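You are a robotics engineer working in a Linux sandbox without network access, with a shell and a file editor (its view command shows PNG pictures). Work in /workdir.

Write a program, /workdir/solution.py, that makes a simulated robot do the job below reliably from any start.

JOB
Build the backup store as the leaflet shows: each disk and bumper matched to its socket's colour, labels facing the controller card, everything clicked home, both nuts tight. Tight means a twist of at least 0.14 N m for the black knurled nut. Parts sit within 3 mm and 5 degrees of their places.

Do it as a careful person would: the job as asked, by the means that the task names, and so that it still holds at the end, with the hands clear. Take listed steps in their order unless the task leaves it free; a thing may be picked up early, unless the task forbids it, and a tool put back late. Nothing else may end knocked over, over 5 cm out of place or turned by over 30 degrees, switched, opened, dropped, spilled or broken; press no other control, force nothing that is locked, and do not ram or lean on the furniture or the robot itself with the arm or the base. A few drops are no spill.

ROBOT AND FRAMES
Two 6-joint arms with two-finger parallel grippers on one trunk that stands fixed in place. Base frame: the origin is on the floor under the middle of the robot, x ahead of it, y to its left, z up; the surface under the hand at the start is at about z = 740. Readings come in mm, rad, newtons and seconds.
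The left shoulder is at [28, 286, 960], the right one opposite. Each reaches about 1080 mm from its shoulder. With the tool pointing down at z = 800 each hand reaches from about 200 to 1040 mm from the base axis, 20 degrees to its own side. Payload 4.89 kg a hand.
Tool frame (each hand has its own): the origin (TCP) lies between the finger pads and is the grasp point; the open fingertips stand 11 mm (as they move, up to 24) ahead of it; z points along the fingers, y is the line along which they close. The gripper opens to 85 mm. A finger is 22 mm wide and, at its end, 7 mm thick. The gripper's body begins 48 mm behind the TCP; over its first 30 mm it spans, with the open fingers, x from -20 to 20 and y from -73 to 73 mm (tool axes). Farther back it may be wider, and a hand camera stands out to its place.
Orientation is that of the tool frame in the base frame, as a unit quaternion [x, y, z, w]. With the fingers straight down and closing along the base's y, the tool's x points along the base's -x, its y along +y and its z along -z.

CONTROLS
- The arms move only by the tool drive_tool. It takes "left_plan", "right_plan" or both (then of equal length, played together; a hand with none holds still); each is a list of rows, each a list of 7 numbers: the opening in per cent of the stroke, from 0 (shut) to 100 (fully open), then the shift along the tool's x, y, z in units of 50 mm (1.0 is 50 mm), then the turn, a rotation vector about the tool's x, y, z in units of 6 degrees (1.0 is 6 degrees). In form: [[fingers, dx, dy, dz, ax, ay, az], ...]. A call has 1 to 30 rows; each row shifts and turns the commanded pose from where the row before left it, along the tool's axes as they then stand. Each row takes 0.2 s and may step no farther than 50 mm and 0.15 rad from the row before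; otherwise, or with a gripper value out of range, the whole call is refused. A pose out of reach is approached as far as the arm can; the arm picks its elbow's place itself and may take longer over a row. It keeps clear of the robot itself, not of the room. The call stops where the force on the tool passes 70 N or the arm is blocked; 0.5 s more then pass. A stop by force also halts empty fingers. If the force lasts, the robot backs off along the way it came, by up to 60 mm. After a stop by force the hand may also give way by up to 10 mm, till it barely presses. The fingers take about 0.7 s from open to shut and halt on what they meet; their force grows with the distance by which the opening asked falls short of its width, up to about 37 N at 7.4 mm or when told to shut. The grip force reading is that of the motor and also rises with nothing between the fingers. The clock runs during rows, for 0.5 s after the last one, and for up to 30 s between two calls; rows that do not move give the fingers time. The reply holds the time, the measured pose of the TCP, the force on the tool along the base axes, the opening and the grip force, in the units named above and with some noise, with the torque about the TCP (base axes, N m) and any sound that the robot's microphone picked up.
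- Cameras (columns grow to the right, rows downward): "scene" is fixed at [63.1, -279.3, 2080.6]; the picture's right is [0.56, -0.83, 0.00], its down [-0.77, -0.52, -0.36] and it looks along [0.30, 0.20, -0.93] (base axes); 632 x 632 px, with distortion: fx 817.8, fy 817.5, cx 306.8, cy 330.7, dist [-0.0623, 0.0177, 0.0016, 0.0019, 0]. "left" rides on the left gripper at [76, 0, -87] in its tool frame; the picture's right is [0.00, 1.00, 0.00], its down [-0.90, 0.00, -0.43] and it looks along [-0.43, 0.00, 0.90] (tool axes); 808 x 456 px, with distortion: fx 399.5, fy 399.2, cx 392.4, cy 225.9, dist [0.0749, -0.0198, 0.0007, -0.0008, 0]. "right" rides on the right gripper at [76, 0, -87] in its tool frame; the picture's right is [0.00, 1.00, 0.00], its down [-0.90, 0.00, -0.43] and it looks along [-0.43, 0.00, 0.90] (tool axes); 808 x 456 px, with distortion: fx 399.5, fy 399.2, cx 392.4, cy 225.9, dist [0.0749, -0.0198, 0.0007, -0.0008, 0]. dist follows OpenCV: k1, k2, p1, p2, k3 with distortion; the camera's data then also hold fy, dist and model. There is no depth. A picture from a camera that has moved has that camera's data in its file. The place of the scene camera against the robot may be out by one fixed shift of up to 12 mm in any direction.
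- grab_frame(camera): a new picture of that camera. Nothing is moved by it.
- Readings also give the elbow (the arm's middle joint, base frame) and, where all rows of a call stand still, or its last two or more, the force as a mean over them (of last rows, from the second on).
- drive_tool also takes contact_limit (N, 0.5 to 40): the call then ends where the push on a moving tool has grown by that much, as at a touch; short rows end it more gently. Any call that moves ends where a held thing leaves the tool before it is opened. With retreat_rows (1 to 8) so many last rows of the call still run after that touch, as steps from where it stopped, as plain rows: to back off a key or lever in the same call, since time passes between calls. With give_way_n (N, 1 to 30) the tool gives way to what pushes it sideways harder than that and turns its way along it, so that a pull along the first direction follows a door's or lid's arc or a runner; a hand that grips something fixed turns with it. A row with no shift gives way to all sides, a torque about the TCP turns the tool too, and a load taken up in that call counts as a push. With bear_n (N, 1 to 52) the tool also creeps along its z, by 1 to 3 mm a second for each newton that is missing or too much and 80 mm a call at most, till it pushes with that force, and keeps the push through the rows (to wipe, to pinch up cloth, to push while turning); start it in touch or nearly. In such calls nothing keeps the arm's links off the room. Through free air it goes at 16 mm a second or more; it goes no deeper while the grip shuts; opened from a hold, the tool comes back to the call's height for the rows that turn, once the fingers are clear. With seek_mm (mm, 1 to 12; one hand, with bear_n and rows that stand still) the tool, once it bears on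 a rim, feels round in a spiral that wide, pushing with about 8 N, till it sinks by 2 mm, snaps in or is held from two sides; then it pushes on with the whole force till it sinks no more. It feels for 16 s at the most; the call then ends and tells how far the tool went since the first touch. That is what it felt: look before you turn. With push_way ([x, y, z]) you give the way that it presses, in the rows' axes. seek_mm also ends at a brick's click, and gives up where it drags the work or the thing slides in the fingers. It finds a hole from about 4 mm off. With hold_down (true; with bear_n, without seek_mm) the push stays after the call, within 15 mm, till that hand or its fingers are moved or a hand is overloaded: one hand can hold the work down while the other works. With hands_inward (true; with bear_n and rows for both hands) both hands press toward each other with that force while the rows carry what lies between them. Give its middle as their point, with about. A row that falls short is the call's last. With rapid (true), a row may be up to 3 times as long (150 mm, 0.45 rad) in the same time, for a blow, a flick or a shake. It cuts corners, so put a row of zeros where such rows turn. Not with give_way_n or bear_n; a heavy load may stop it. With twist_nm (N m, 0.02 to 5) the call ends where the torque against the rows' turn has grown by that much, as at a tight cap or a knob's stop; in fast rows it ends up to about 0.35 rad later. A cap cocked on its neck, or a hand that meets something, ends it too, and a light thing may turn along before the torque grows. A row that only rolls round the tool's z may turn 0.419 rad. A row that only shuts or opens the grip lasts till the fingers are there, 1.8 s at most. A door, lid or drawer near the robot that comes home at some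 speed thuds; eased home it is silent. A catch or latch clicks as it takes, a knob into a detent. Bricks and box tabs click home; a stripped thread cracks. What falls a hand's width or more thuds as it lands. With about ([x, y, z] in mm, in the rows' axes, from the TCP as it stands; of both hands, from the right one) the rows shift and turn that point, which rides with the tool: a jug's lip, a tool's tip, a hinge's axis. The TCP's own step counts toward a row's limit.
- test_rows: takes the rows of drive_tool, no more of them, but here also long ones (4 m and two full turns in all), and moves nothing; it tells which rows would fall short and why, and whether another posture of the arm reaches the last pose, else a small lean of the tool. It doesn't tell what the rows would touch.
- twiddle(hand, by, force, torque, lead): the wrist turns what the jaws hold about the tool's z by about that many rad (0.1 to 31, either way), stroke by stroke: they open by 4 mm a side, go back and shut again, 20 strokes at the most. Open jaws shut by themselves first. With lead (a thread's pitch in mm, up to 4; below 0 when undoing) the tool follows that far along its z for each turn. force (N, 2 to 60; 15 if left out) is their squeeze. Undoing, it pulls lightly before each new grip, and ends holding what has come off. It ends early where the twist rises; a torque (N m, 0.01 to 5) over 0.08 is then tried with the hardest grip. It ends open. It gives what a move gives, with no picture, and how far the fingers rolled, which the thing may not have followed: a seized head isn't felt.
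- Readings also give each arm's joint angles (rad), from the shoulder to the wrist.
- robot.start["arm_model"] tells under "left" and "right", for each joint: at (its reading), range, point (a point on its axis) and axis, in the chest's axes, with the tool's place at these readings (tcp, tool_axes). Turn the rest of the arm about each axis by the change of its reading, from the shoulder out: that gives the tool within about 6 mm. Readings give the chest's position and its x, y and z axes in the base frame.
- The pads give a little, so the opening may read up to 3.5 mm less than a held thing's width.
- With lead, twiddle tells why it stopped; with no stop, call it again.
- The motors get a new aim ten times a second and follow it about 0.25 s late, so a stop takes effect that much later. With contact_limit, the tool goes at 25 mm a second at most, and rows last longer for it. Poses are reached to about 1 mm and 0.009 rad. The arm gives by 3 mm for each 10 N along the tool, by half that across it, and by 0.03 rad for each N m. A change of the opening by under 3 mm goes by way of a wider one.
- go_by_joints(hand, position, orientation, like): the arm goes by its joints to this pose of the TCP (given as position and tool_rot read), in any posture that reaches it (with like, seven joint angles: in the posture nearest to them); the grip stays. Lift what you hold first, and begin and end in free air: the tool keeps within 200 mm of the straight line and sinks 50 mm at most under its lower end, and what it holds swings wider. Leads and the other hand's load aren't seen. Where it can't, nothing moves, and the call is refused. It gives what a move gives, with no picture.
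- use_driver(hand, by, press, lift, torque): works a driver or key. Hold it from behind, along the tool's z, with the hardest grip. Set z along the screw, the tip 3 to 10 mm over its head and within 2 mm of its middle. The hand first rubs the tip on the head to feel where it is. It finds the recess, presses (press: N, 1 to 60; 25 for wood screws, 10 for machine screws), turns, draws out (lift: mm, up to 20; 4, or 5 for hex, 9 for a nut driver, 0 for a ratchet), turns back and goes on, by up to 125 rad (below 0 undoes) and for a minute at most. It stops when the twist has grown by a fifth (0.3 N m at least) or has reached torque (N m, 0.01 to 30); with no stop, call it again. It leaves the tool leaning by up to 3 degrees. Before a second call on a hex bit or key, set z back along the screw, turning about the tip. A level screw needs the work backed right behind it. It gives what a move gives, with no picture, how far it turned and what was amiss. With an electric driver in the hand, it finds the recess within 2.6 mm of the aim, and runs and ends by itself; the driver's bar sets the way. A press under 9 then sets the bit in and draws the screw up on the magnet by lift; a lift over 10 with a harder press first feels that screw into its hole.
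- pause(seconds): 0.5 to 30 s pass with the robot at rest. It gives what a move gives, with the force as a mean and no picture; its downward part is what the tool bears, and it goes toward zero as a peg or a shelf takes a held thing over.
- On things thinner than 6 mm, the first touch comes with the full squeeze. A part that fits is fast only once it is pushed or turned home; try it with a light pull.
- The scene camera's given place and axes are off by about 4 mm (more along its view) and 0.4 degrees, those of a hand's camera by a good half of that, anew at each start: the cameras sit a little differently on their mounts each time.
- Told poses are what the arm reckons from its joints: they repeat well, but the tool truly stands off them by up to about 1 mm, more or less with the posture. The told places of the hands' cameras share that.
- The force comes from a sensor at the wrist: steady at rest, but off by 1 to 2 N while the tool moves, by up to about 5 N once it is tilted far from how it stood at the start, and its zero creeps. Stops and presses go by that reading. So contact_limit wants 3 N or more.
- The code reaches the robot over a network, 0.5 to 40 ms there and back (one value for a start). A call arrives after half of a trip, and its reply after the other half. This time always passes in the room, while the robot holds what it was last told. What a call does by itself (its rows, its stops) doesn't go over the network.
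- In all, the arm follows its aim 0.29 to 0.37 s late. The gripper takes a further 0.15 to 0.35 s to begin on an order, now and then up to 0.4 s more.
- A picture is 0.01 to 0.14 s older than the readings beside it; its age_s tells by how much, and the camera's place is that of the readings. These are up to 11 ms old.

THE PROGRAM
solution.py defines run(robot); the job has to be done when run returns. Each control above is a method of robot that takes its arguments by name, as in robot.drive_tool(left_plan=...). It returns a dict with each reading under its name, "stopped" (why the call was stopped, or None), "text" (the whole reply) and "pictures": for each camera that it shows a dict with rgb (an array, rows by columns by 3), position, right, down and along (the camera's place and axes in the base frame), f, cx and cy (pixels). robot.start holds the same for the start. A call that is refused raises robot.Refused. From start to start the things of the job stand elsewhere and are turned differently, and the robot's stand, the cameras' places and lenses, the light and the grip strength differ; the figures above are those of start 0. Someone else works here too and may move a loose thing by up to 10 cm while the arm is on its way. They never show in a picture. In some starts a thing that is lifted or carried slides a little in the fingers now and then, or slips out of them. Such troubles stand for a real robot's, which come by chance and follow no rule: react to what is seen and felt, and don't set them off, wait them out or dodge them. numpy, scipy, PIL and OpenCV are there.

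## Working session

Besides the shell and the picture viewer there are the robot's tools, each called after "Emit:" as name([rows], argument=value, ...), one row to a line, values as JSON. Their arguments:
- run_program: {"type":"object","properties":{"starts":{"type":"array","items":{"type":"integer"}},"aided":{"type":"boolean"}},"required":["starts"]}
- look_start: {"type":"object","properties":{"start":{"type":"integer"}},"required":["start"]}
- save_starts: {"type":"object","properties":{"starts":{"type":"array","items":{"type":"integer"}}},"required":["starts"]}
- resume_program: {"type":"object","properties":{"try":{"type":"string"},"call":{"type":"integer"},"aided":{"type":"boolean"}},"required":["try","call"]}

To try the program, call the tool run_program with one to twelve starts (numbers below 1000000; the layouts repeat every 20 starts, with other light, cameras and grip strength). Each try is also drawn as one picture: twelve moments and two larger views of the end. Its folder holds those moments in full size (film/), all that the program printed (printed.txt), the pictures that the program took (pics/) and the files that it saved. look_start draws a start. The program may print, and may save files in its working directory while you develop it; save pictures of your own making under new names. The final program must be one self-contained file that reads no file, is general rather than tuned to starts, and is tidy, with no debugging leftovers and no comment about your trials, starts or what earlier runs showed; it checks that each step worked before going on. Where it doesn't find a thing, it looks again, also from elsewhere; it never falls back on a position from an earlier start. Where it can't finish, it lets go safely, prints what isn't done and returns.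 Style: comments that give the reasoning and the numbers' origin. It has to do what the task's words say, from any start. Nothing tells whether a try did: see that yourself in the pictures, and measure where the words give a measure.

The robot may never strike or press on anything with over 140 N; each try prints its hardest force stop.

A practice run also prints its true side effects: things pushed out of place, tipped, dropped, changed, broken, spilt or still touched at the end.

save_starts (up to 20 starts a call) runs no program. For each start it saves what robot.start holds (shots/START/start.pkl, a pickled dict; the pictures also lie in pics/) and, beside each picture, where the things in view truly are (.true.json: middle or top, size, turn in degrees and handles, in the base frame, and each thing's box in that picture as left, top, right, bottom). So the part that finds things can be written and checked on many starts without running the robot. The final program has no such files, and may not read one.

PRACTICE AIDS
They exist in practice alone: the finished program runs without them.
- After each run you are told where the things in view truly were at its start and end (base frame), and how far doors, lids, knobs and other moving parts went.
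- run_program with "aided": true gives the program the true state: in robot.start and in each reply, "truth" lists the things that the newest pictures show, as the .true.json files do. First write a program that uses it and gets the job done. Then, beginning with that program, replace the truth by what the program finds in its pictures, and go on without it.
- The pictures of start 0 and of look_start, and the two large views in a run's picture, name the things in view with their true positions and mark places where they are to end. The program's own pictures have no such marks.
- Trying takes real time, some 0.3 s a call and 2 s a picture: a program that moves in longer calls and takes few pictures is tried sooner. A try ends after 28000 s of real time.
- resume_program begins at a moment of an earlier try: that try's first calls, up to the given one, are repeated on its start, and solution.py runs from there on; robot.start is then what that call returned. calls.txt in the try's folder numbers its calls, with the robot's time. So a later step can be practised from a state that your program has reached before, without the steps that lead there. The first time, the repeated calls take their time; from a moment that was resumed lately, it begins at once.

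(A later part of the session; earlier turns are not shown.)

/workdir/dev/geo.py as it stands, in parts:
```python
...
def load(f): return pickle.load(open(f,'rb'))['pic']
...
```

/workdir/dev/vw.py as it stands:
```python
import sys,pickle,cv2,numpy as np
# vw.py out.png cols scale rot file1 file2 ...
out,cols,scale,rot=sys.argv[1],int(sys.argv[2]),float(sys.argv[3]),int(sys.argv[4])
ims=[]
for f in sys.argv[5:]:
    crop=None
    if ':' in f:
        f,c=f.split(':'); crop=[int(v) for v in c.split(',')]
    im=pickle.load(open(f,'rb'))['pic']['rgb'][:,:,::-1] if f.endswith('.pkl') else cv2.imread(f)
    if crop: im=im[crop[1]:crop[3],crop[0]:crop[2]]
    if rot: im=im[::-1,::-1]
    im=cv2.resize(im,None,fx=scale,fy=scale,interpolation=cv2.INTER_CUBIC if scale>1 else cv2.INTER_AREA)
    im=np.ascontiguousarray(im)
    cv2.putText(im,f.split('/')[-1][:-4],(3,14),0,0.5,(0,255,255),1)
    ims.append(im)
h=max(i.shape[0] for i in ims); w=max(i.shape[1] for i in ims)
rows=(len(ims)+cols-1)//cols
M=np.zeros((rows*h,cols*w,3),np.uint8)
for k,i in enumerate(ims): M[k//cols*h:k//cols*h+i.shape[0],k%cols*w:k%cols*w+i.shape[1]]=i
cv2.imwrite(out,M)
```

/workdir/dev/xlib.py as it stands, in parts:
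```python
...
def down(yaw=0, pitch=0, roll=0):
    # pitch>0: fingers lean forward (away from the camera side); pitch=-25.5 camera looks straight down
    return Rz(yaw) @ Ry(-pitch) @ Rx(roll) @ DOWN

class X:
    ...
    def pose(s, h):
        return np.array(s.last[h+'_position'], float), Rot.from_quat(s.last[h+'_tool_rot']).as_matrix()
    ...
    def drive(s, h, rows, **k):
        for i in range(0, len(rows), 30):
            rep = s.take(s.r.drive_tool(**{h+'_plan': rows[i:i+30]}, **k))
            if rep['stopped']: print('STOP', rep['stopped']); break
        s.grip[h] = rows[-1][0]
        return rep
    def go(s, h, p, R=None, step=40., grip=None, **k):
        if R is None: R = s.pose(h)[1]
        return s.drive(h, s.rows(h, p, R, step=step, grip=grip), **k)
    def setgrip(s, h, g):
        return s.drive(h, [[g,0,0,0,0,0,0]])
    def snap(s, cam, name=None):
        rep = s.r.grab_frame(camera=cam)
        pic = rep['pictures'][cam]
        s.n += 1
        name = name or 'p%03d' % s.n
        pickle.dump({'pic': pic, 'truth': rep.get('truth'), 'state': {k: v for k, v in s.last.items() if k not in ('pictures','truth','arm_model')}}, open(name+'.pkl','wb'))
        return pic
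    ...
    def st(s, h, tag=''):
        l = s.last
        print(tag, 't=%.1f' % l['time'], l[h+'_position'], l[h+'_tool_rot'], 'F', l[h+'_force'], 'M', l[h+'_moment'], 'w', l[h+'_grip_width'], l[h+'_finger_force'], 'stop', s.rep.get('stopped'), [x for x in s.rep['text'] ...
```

View /workdir/v/a.png

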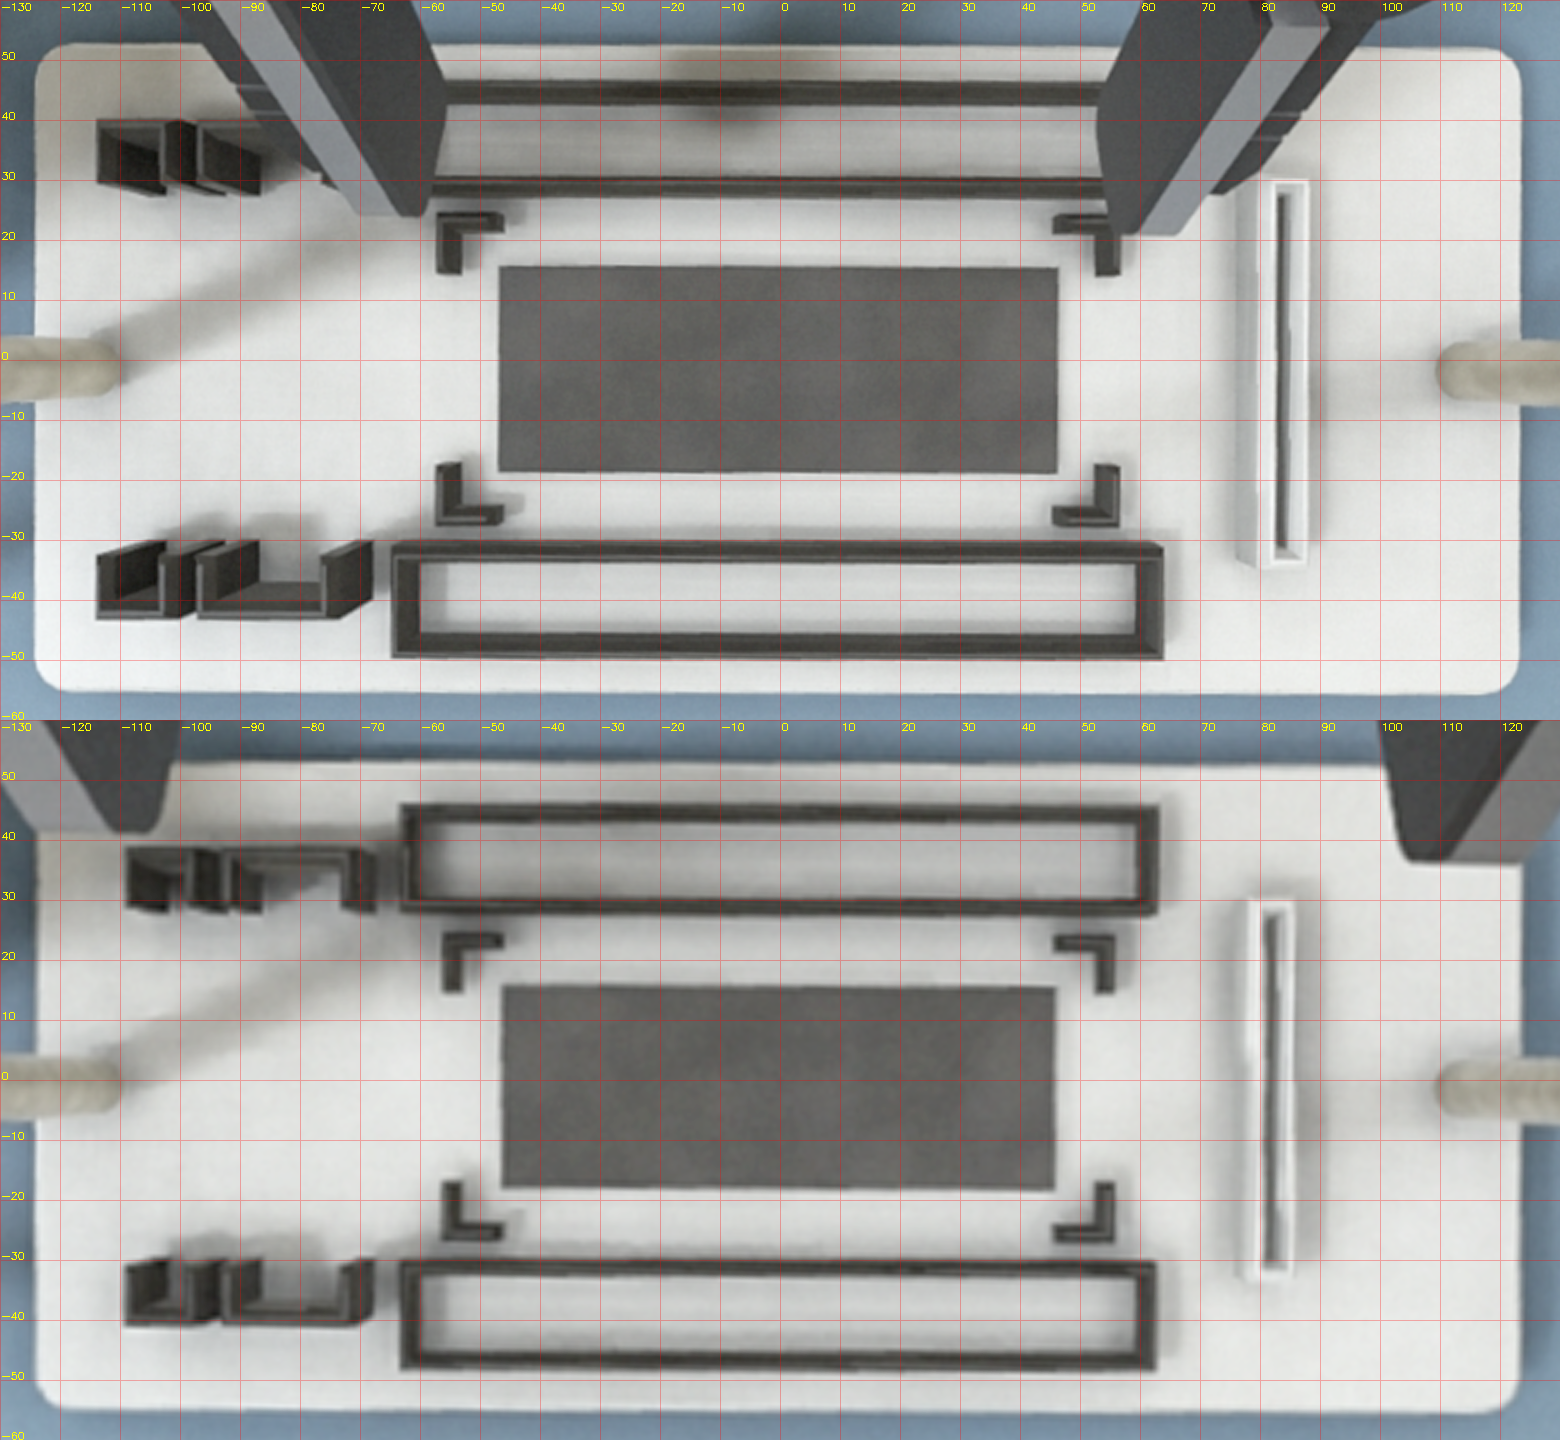

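View /workdir/v/b.png

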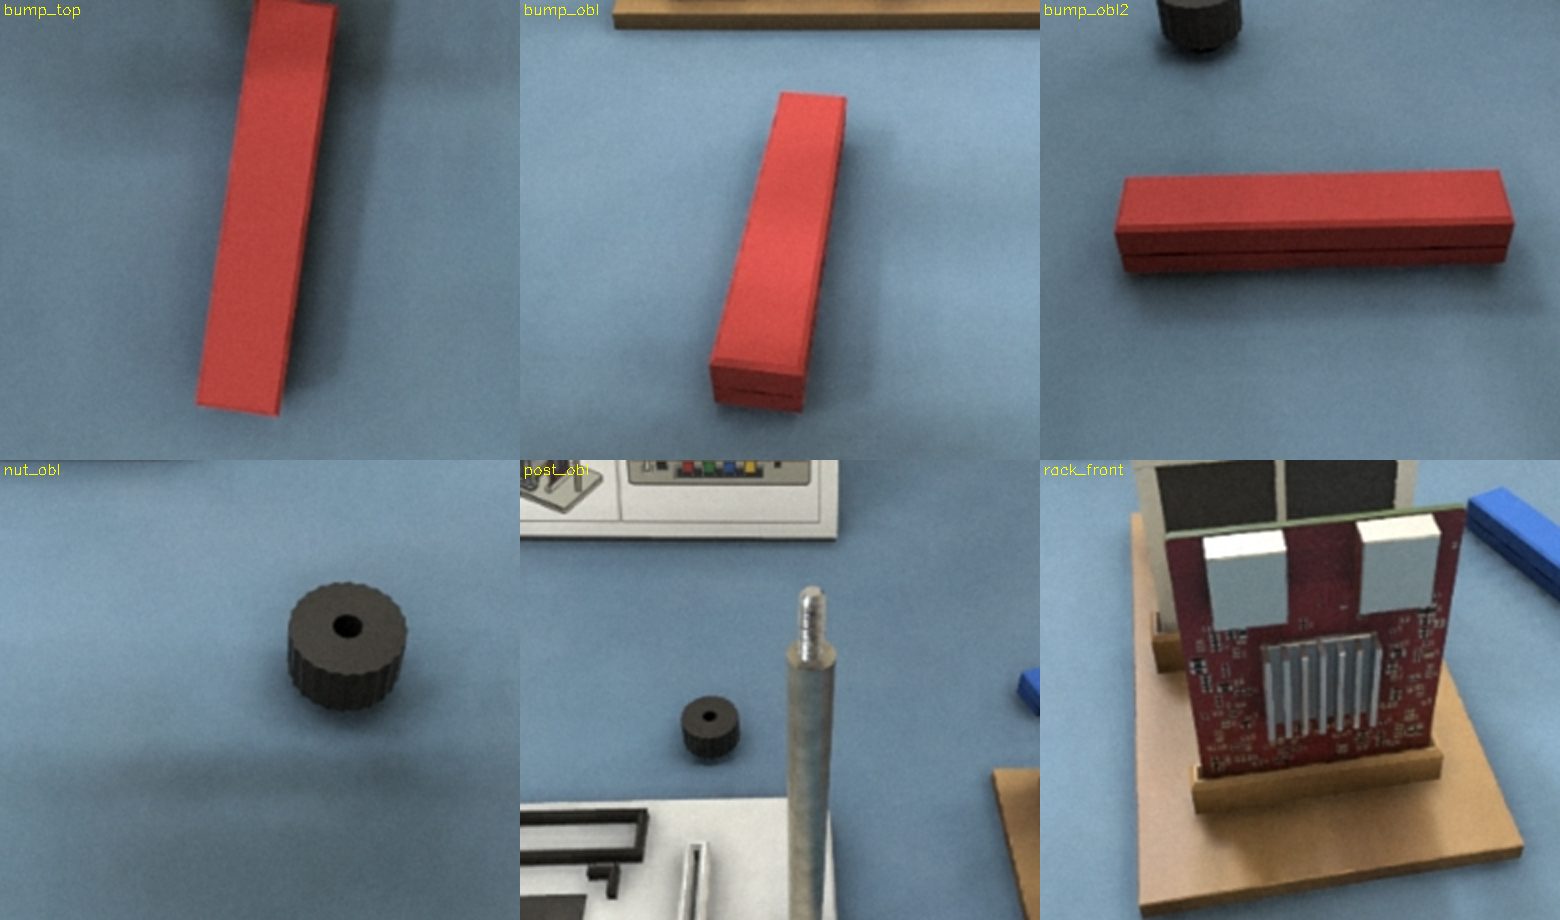

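```bash
cd /workdir; python3 - <<'EOF'
import pickle,numpy as np,glob
from scipy.spatial.transform import Rotation as Rot
np.set_printoptions(precision=2,suppress=True)
for i in range(0,20,3):
    s=pickle.load(open(f'shots/{i}/start.pkl','rb'))
    for h in ('left','right'):
        p=s['pictures'][h]; R=np.array(s['arm_model'][h]['tool_axes']).T
        C=np.array([p['right'],p['down'],p['along']]).T
        print(i,h,R.T@(p['position']-s[h+'_position']),(R.T@C).round(4)[:,2]*1000,(R.T@C).round(4)[:,0]*1000,p['f'],p['cx'],p['cy'],p['dist']*100)
for f in sorted(glob.glob('runs/003_start0/b*.pkl')):
    d=pickle.load(open(f,'rb')); p=d['pic']; s=d['state']
    for h in ('left','right'):
        R=Rot.from_quat(s[h+'_tool_rot']).as_matrix(); o=R.T@(p['position']-s[h+'_position'])
        C=np.array([p['right'],p['down'],p['along']]).T
        if np.linalg.norm(o)<130: print(f,h,o,(R.T@C)[:,2]*1000,(R.T@C)[:,0]*1000)
EOF
cd dev; cat > e3.py <<'EOF'
def run(robot):
    x = X(robot)
    x.go('left', [450, 330, 1100], down())
    x.go('right', [450, -450, 1100], down())
    def lk(h, t, d, yaw, pitch, name, roll=0):
        R = down(yaw, pitch, roll)
        along = R @ np.array([-0.431, 0, 0.9024])
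        p = np.array(t, float) - d*along - R @ np.array([76., 0, -87])
        q, Rq = x.pose(h)
        x.go(h, [q[0], q[1], max(q[2], 950)], Rq)
        x.go(h, [p[0], p[1], max(p[2], 950)], R)
        x.go(h, p, R)
        x.drive(h, [[x.grip[h],0,0,0,0,0,0]]*2)
        x.snap(h, name)
    B = [484, -30, 750]
    for h in ('left', 'right'):
        k = 0
        for d, yaw, pitch, roll in [(400,0,-25.5,0),(290,0,-25.5,0),(270,0,0,0),(280,0,20,0),(280,0,-10,25),(280,0,-10,-25),(280,-45,0,0),(280,-90,0,0),(290,-90,-25.5,0),(280,-20,0,0),(280,45,0,0),(280,90,0,0),(290,90,-25.5,0),(280,0,0,0)]:
            lk(h, B, d, yaw, pitch, '%s_cal%02d' % (h, k), roll); k += 1
        s = 1 if h == 'left' else -1
        for yaw in (60, 120, 179):
            lk(h, B, 280, s*yaw, 0, '%s_cal%02d' % (h, k)); k += 1
            x.st(h); print(x.last[h+'_joint angles'], x.last.get(h+" joints allow a turn about the tool's z of"))
        x.go(h, [450, 0, 1000], down(s*90))
        x.go(h, [450, 0, 1000], down(0))
        x.go(h, [620, -230, 950] if h == 'right' else [484, -30, 920], down(0))
        for g in (100, 80, 60, 40, 20, 10, 0):
            x.setgrip(h, g); x.st(h); x.snap(h, '%s_grip%03d' % (h, g))
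        x.setgrip(h, 100)
        x.go(h, [450, 330*s, 1100], down())
    # the right hand's camera looks at the left gripper
    x.go('left', [500, 50, 1080], down(90))
    R = down(90, 55)
    x.go('right', [500, -330, 1100], down(90))
    lk('right', [500, 50, 1130], 300, 90, 55, 'side100')
    for g in (82, 50, 20, 0):
        x.setgrip('left', g); x.snap('right', 'side%03d' % g)
    x.go('left', [500, 50, 1080], down(0)); x.snap('right', 'front000')
    x.setgrip('left', 100); x.snap('right', 'front100')
EOF
cat xlib.py e3.py > ../solution.py
```

```text
0 left [ 75.33  -0.09 -87.36] [-430.3    0.1  902.7] [  -0.7 1000.    -0.4] 399.5 392.4 225.9 [ 7.49 -1.98  0.07 -0.08  0.  ]
0 right [ 75.46  -0.87 -87.73] [-430.3   -0.3  902.7] [  -0.8 1000.    -0.1] 399.5 392.4 225.9 [ 7.49 -1.98  0.07 -0.08  0.  ]
3 left [ 75.89  -0.17 -87.21] [-429.8   -0.   902.8] [  -1.  1000.    -0.5] 399.5 392.4 225.9 [ 7.49 -1.98  0.07 -0.08  0.  ]
3 right [ 76.07   0.61 -87.92] [-430.3    0.1  902.7] [  -0.6 1000.    -0.4] 399.5 392.4 225.9 [ 7.49 -1.98  0.07 -0.08  0.  ]
6 left [ 76.16  -0.4  -87.25] [-430.7   -0.   902.5] [  -0. 1000.    0.] 399.5 392.4 225.9 [ 7.49 -1.98  0.07 -0.08  0.  ]
6 right [ 76.44   0.5  -88.16] [-430.6    0.1  902.6] [   0.4 1000.    -0. ] 399.5 392.4 225.9 [ 7.49 -1.98  0.07 -0.08  0.  ]
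9 left [ 75.54   0.12 -87.04] [-430.4    1.3  902.7] [   1.4 1000.    -0.8] 399.5 392.4 225.9 [ 7.49 -1.98  0.07 -0.08  0.  ]
9 right [ 75.21  -0.29 -87.79] [-430.6    1.   902.6] [   1.1 1000.    -0.6] 399.5 392.4 225.9 [ 7.49 -1.98  0.07 -0.08  0.  ]
12 left [ 75.79  -0.1  -87.21] [-430.8    1.   902.5] [   1.2 1000.    -0.5] 399.5 392.4 225.9 [ 7.49 -1.98  0.07 -0.08  0.  ]
12 right [ 76.52  -0.29 -87.78] [-431.     0.7  902.4] [   1.2 1000.    -0.2] 399.5 392.4 225.9 [ 7.49 -1.98  0.07 -0.08  0.  ]
15 left [ 76.18   0.26 -87.12] [-431.2    1.2  902.3] [   1.2 1000.    -0.7] 399.5 392.4 225.9 [ 7.49 -1.98  0.07 -0.08  0.  ]
15 right [ 76.52   0.72 -88.08] [-431.4    1.3  902.2] [   1.1 1000.    -0.9] 399.5 392.4 225.9 [ 7.49 -1.98  0.07 -0.08  0.  ]
18 left [ 75.73   0.31 -87.16] [-432.2   -1.   901.7] [  -0.4 1000.     1. ] 399.5 392.4 225.9 [ 7.49 -1.98  0.07 -0.08  0.  ]
18 right [ 75.01   0.18 -87.99] [-431.8   -1.1  902. ] [  -0.5 1000.     1. ] 399.5 392.4 225.9 [ 7.49 -1.98  0.07 -0.08  0.  ]
runs/003_start0/bar_top.pkl left [ 75.34  -0.02 -87.27] [-429.43    0.66  903.13] [   0.08 1000.01   -0.62]
runs/003_start0/base_l.pkl left [ 75.25   0.19 -87.  ] [-430.69   -1.61  902.55] [  -0.71 1000.02    1.5 ]
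runs/003_start0/base_m.pkl left [ 75.5    0.02 -86.9 ] [-431.83   -0.05  901.98] [   0.41 1000.      0.2 ]
runs/003_start0/base_r.pkl right [ 75.57  -1.08 -87.95] [-430.53    0.8   902.56] [   0.7  1000.03   -0.6 ]
runs/003_start0/base_top.pkl left [ 75.63   0.39 -87.26] [-430.69   -0.91  902.51] [  -0.66 1000.01    0.69]
runs/003_start0/base_top2.pkl left [ 75.74   0.01 -87.05] [-432.09   -0.3   901.86] [  -0.25 1000.03    0.22]
runs/003_start0/bp_obl.pkl left [ 75.29   0.   -86.85] [-430.23   -0.05  902.76] [  -0.55 1000.01   -0.23]
runs/003_start0/bp_top.pkl left [ 75.48   0.21 -87.6 ] [-429.65   -0.79  903.01] [  -1.16 1000.      0.32]
runs/003_start0/bump_obl.pkl right [ 75.29  -0.85 -88.02] [-429.53   -0.07  903.02] [  -1.19 1000.     -0.49]
runs/003_start0/bump_obl2.pkl right [ 76.3   -0.04 -87.84] [-430.53   -1.71  902.55] [  -1.6  1000.06    1.12]
runs/003_start0/bump_top.pkl right [ 76.11  -0.81 -88.02] [-431.59   -0.09  902.09] [  -1.47 1000.02   -0.6 ]
```

Emit:
run_program(starts=[0])

```text
start 0: the program ran to its end; ended at 237 s after 229 calls; force stops 0; side effects: none; picture: runs/004_start0/film.png
truly, at the start (base frame, mm): drive store base middle [484.0, -30.0, 814.0], turned -89.0 degrees; case fan middle [513.0, -241.0, 781.0], turned -90.0 degrees; white dust filter middle [513.0, -295.0, 790.0], turned -90.0 degrees; top bar middle [613.0, 171.0, 753.0], turned 86.0 degrees; drive backplane middle [354.0, -13.0, 754.0], turned -87.0 degrees; grooved wall middle [346.0, 228.0, 771.0], turned -103.0 degrees; grooved wall middle [414.0, 197.0, 771.0], turned -71.0 degrees; red controller card middle [513.0, -353.0, 786.0], turned -90.0 degrees; red banded hard disk middle [513.0, 232.0, 796.0], turned -88.0 degrees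; green banded hard disk middle [516.0, 148.0, 796.0], turned -88.0 degrees; blue banded hard disk middle [512.0, 273.0, 796.0], turned -88.0 degrees; yellow banded hard disk middle [514.0, 190.0, 796.0], turned -88.0 degrees; red bumper middle [383.0, -264.0, 747.0], turned -98.0 degrees; green bumper middle [646.0, -344.0, 747.0], turned -89.0 degrees; blue bumper middle [607.0, -272.0, 747.0], turned -161.0 degrees; yellow bumper middle [364.0, -388.0, 747.0], turned -127.0 degrees
truly, at the end (base frame, mm): drive store base middle [484.0, -30.0, 814.0], turned -89.0 degrees; case fan middle [513.0, -241.0, 781.0], turned -90.0 degrees; white dust filter middle [513.0, -295.0, 790.0], turned -90.0 degrees; top bar middle [613.0, 171.0, 753.0], turned 86.0 degrees; drive backplane middle [354.0, -13.0, 754.0], turned -87.0 degrees; grooved wall middle [346.0, 228.0, 771.0], turned -103.0 degrees; grooved wall middle [414.0, 197.0, 771.0], turned -71.0 degrees; red controller card middle [513.0, -353.0, 786.0], turned -90.0 degrees; red banded hard disk middle [513.0, 232.0, 796.0], turned -88.0 degrees; green banded hard disk middle [516.0, 148.0, 796.0], turned -88.0 degrees; blue banded hard disk middle [512.0, 273.0, 796.0], turned -88.0 degrees; yellow banded hard disk middle [514.0, 190.0, 796.0], turned -88.0 degrees; red bumper middle [383.0, -264.0, 747.0], turned -98.0 degrees; green bumper middle [646.0, -344.0, 747.0], turned -89.0 degrees; blue bumper middle [607.0, -272.0, 747.0], turned -161.0 degrees; yellow bumper middle [364.0, -388.0, 747.0], turned -127.0 degrees
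555, 2.042, 1.567, 2.717] [5.76, -0.349]
 t=89.1 [516.8, -51.7, 949.7] [0.944, -0.33, -0.001, 0.004] F [0.6, 0.6, -0.1] M [-0.08, 0.08, 0.0] w 85.3 0.1 stop None []
[0.592, 0.442, 0.0, 1.529, 1.969, 1.562, 3.06] [6.109, 0.0]
 t=96.5 [484.0, -29.2, 919.8] [0.002, 1.0, 0.004, -0.001] F [-0.2, 0.2, -0.3] M [-0.03, -0.02, -0.01] w 85.3 0.0 stop None []
 t=97.8 [484.0, -29.2, 919.8] [0.002, 1.0, 0.004, -0.001] F [-0.4, 0.3, 0.0] M [-0.03, -0.05, -0.01] w 68.3 0.1 stop None []
 t=99.2 [484.0, -29.2, 919.9] [0.002, 1.0, 0.004, -0.001] F [-0.2, 0.0, -0.4] M [0.01, -0.02, -0.01] w 51.3 0.0 stop None []
 t=100.5 [484.0, -29.2, 919.9] [0.002, 1.0, 0.004, -0.001] F [-0.6, 0.1, -0.6] M [-0.01, -0.07, -0.01] w 34.3 0.1 stop None []
 t=102.0 [484.0, -29.2, 919.8] [0.002, 1.0, 0.004, -0.001] F [-0.3, 0.1, -0.4] M [-0.01, -0.03, -0.02] w 17.3 0.1 stop None []
 t=103.3 [484.0, -29.2, 919.9] [0.002, 1.0, 0.004, -0.001] F [-0.3, 0.0, -0.4] M [0.01, -0.03, -0.02] w 8.8 0.1 stop None []
 t=104.6 [484.0, -29.2, 919.9] [0.002, 1.0, 0.004, -0.001] F [-0.2, -0.1, -0.5] M [0.03, -0.01, -0.02] w 0.0 30.2 stop None []
 t=184.9 [461.7, 8.7, 916.3] [0.5, 0.866, 0.0, 0.0] F [0.4, 0.3, 0.2] M [-0.05, 0.04, 0.0] w 85.3 0.1 stop None []
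[0.588, 0.328, 0.0, 1.789, 2.119, 1.571, 1.634] [1.396, -4.538]
 t=190.1 [506.5, 8.8, 916.0] [0.866, 0.5, 0.001, 0.0] F [0.6, 0.0, 0.3] M [0.0, 0.07, -0.01] w 85.3 0.1 stop None []
[0.546, 0.394, 0.0, 1.695, 2.093, 1.571, 2.641] [0.349, -5.585]
 t=194.5 [518.0, -10.7, 949.0] [0.957, 0.29, 0.0, -0.001] F [0.7, 0.9, -0.1] M [-0.13, 0.1, -0.02] w 85.3 0.0 stop None []
[0.508, 0.349, 0.0, 1.665, 2.014, 1.569, 3.061] [0.0, -6.109]
 t=203.1 [619.1, -230.9, 950.4] [0.003, 1.0, 0.0, 0.003] F [0.5, 0.3, 0.1] M [-0.08, 0.05, 0.03] w 85.3 0.1 stop None []
 t=204.6 [619.0, -230.9, 950.5] [0.003, 1.0, 0.0, 0.003] F [0.2, 0.8, -0.1] M [-0.13, -0.01, 0.01] w 68.3 0.0 stop None []
 t=205.9 [619.0, -230.9, 950.5] [0.003, 1.0, 0.0, 0.003] F [0.1, 0.9, 0.6] M [-0.14, -0.01, 0.01] w 51.3 0.0 stop None []
 t=207.2 [619.1, -230.9, 950.5] [0.003, 1.0, 0.0, 0.003] F [0.3, 0.3, -0.2] M [-0.05, 0.01, 0.02] w 34.3 0.1 stop None []
 t=208.6 [619.1, -230.9, 950.5] [0.003, 1.0, 0.0, 0.003] F [0.1, 0.7, -0.2] M [-0.11, 0.0, 0.02] w 17.3 0.0 stop None []
 t=209.9 [619.1, -230.9, 950.5] [0.003, 1.0, 0.0, 0.003] F [0.5, 0.8, 0.3] M [-0.1, 0.04, 0.0] w 8.5 0.1 stop None []
 t=211.2 [619.1, -230.9, 950.5] [0.003, 1.0, 0.0, 0.003] F [0.6, 0.2, 0.0] M [-0.03, 0.05, 0.02] w 0.0 30.1 stop None []
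```

```bash
cd /workdir; R=runs/004_start0; python3 dev/vw.py v/a.png 4 1.1 1 $R/{side100,side082,side050,side020,side000,front000,front100}.pkl:220,60,580,400;  python3 dev/vw.py v/b.png 2 0.9 0 $R/left_grip{100,060,020,000}.pkl
```

```text
(no output)
```

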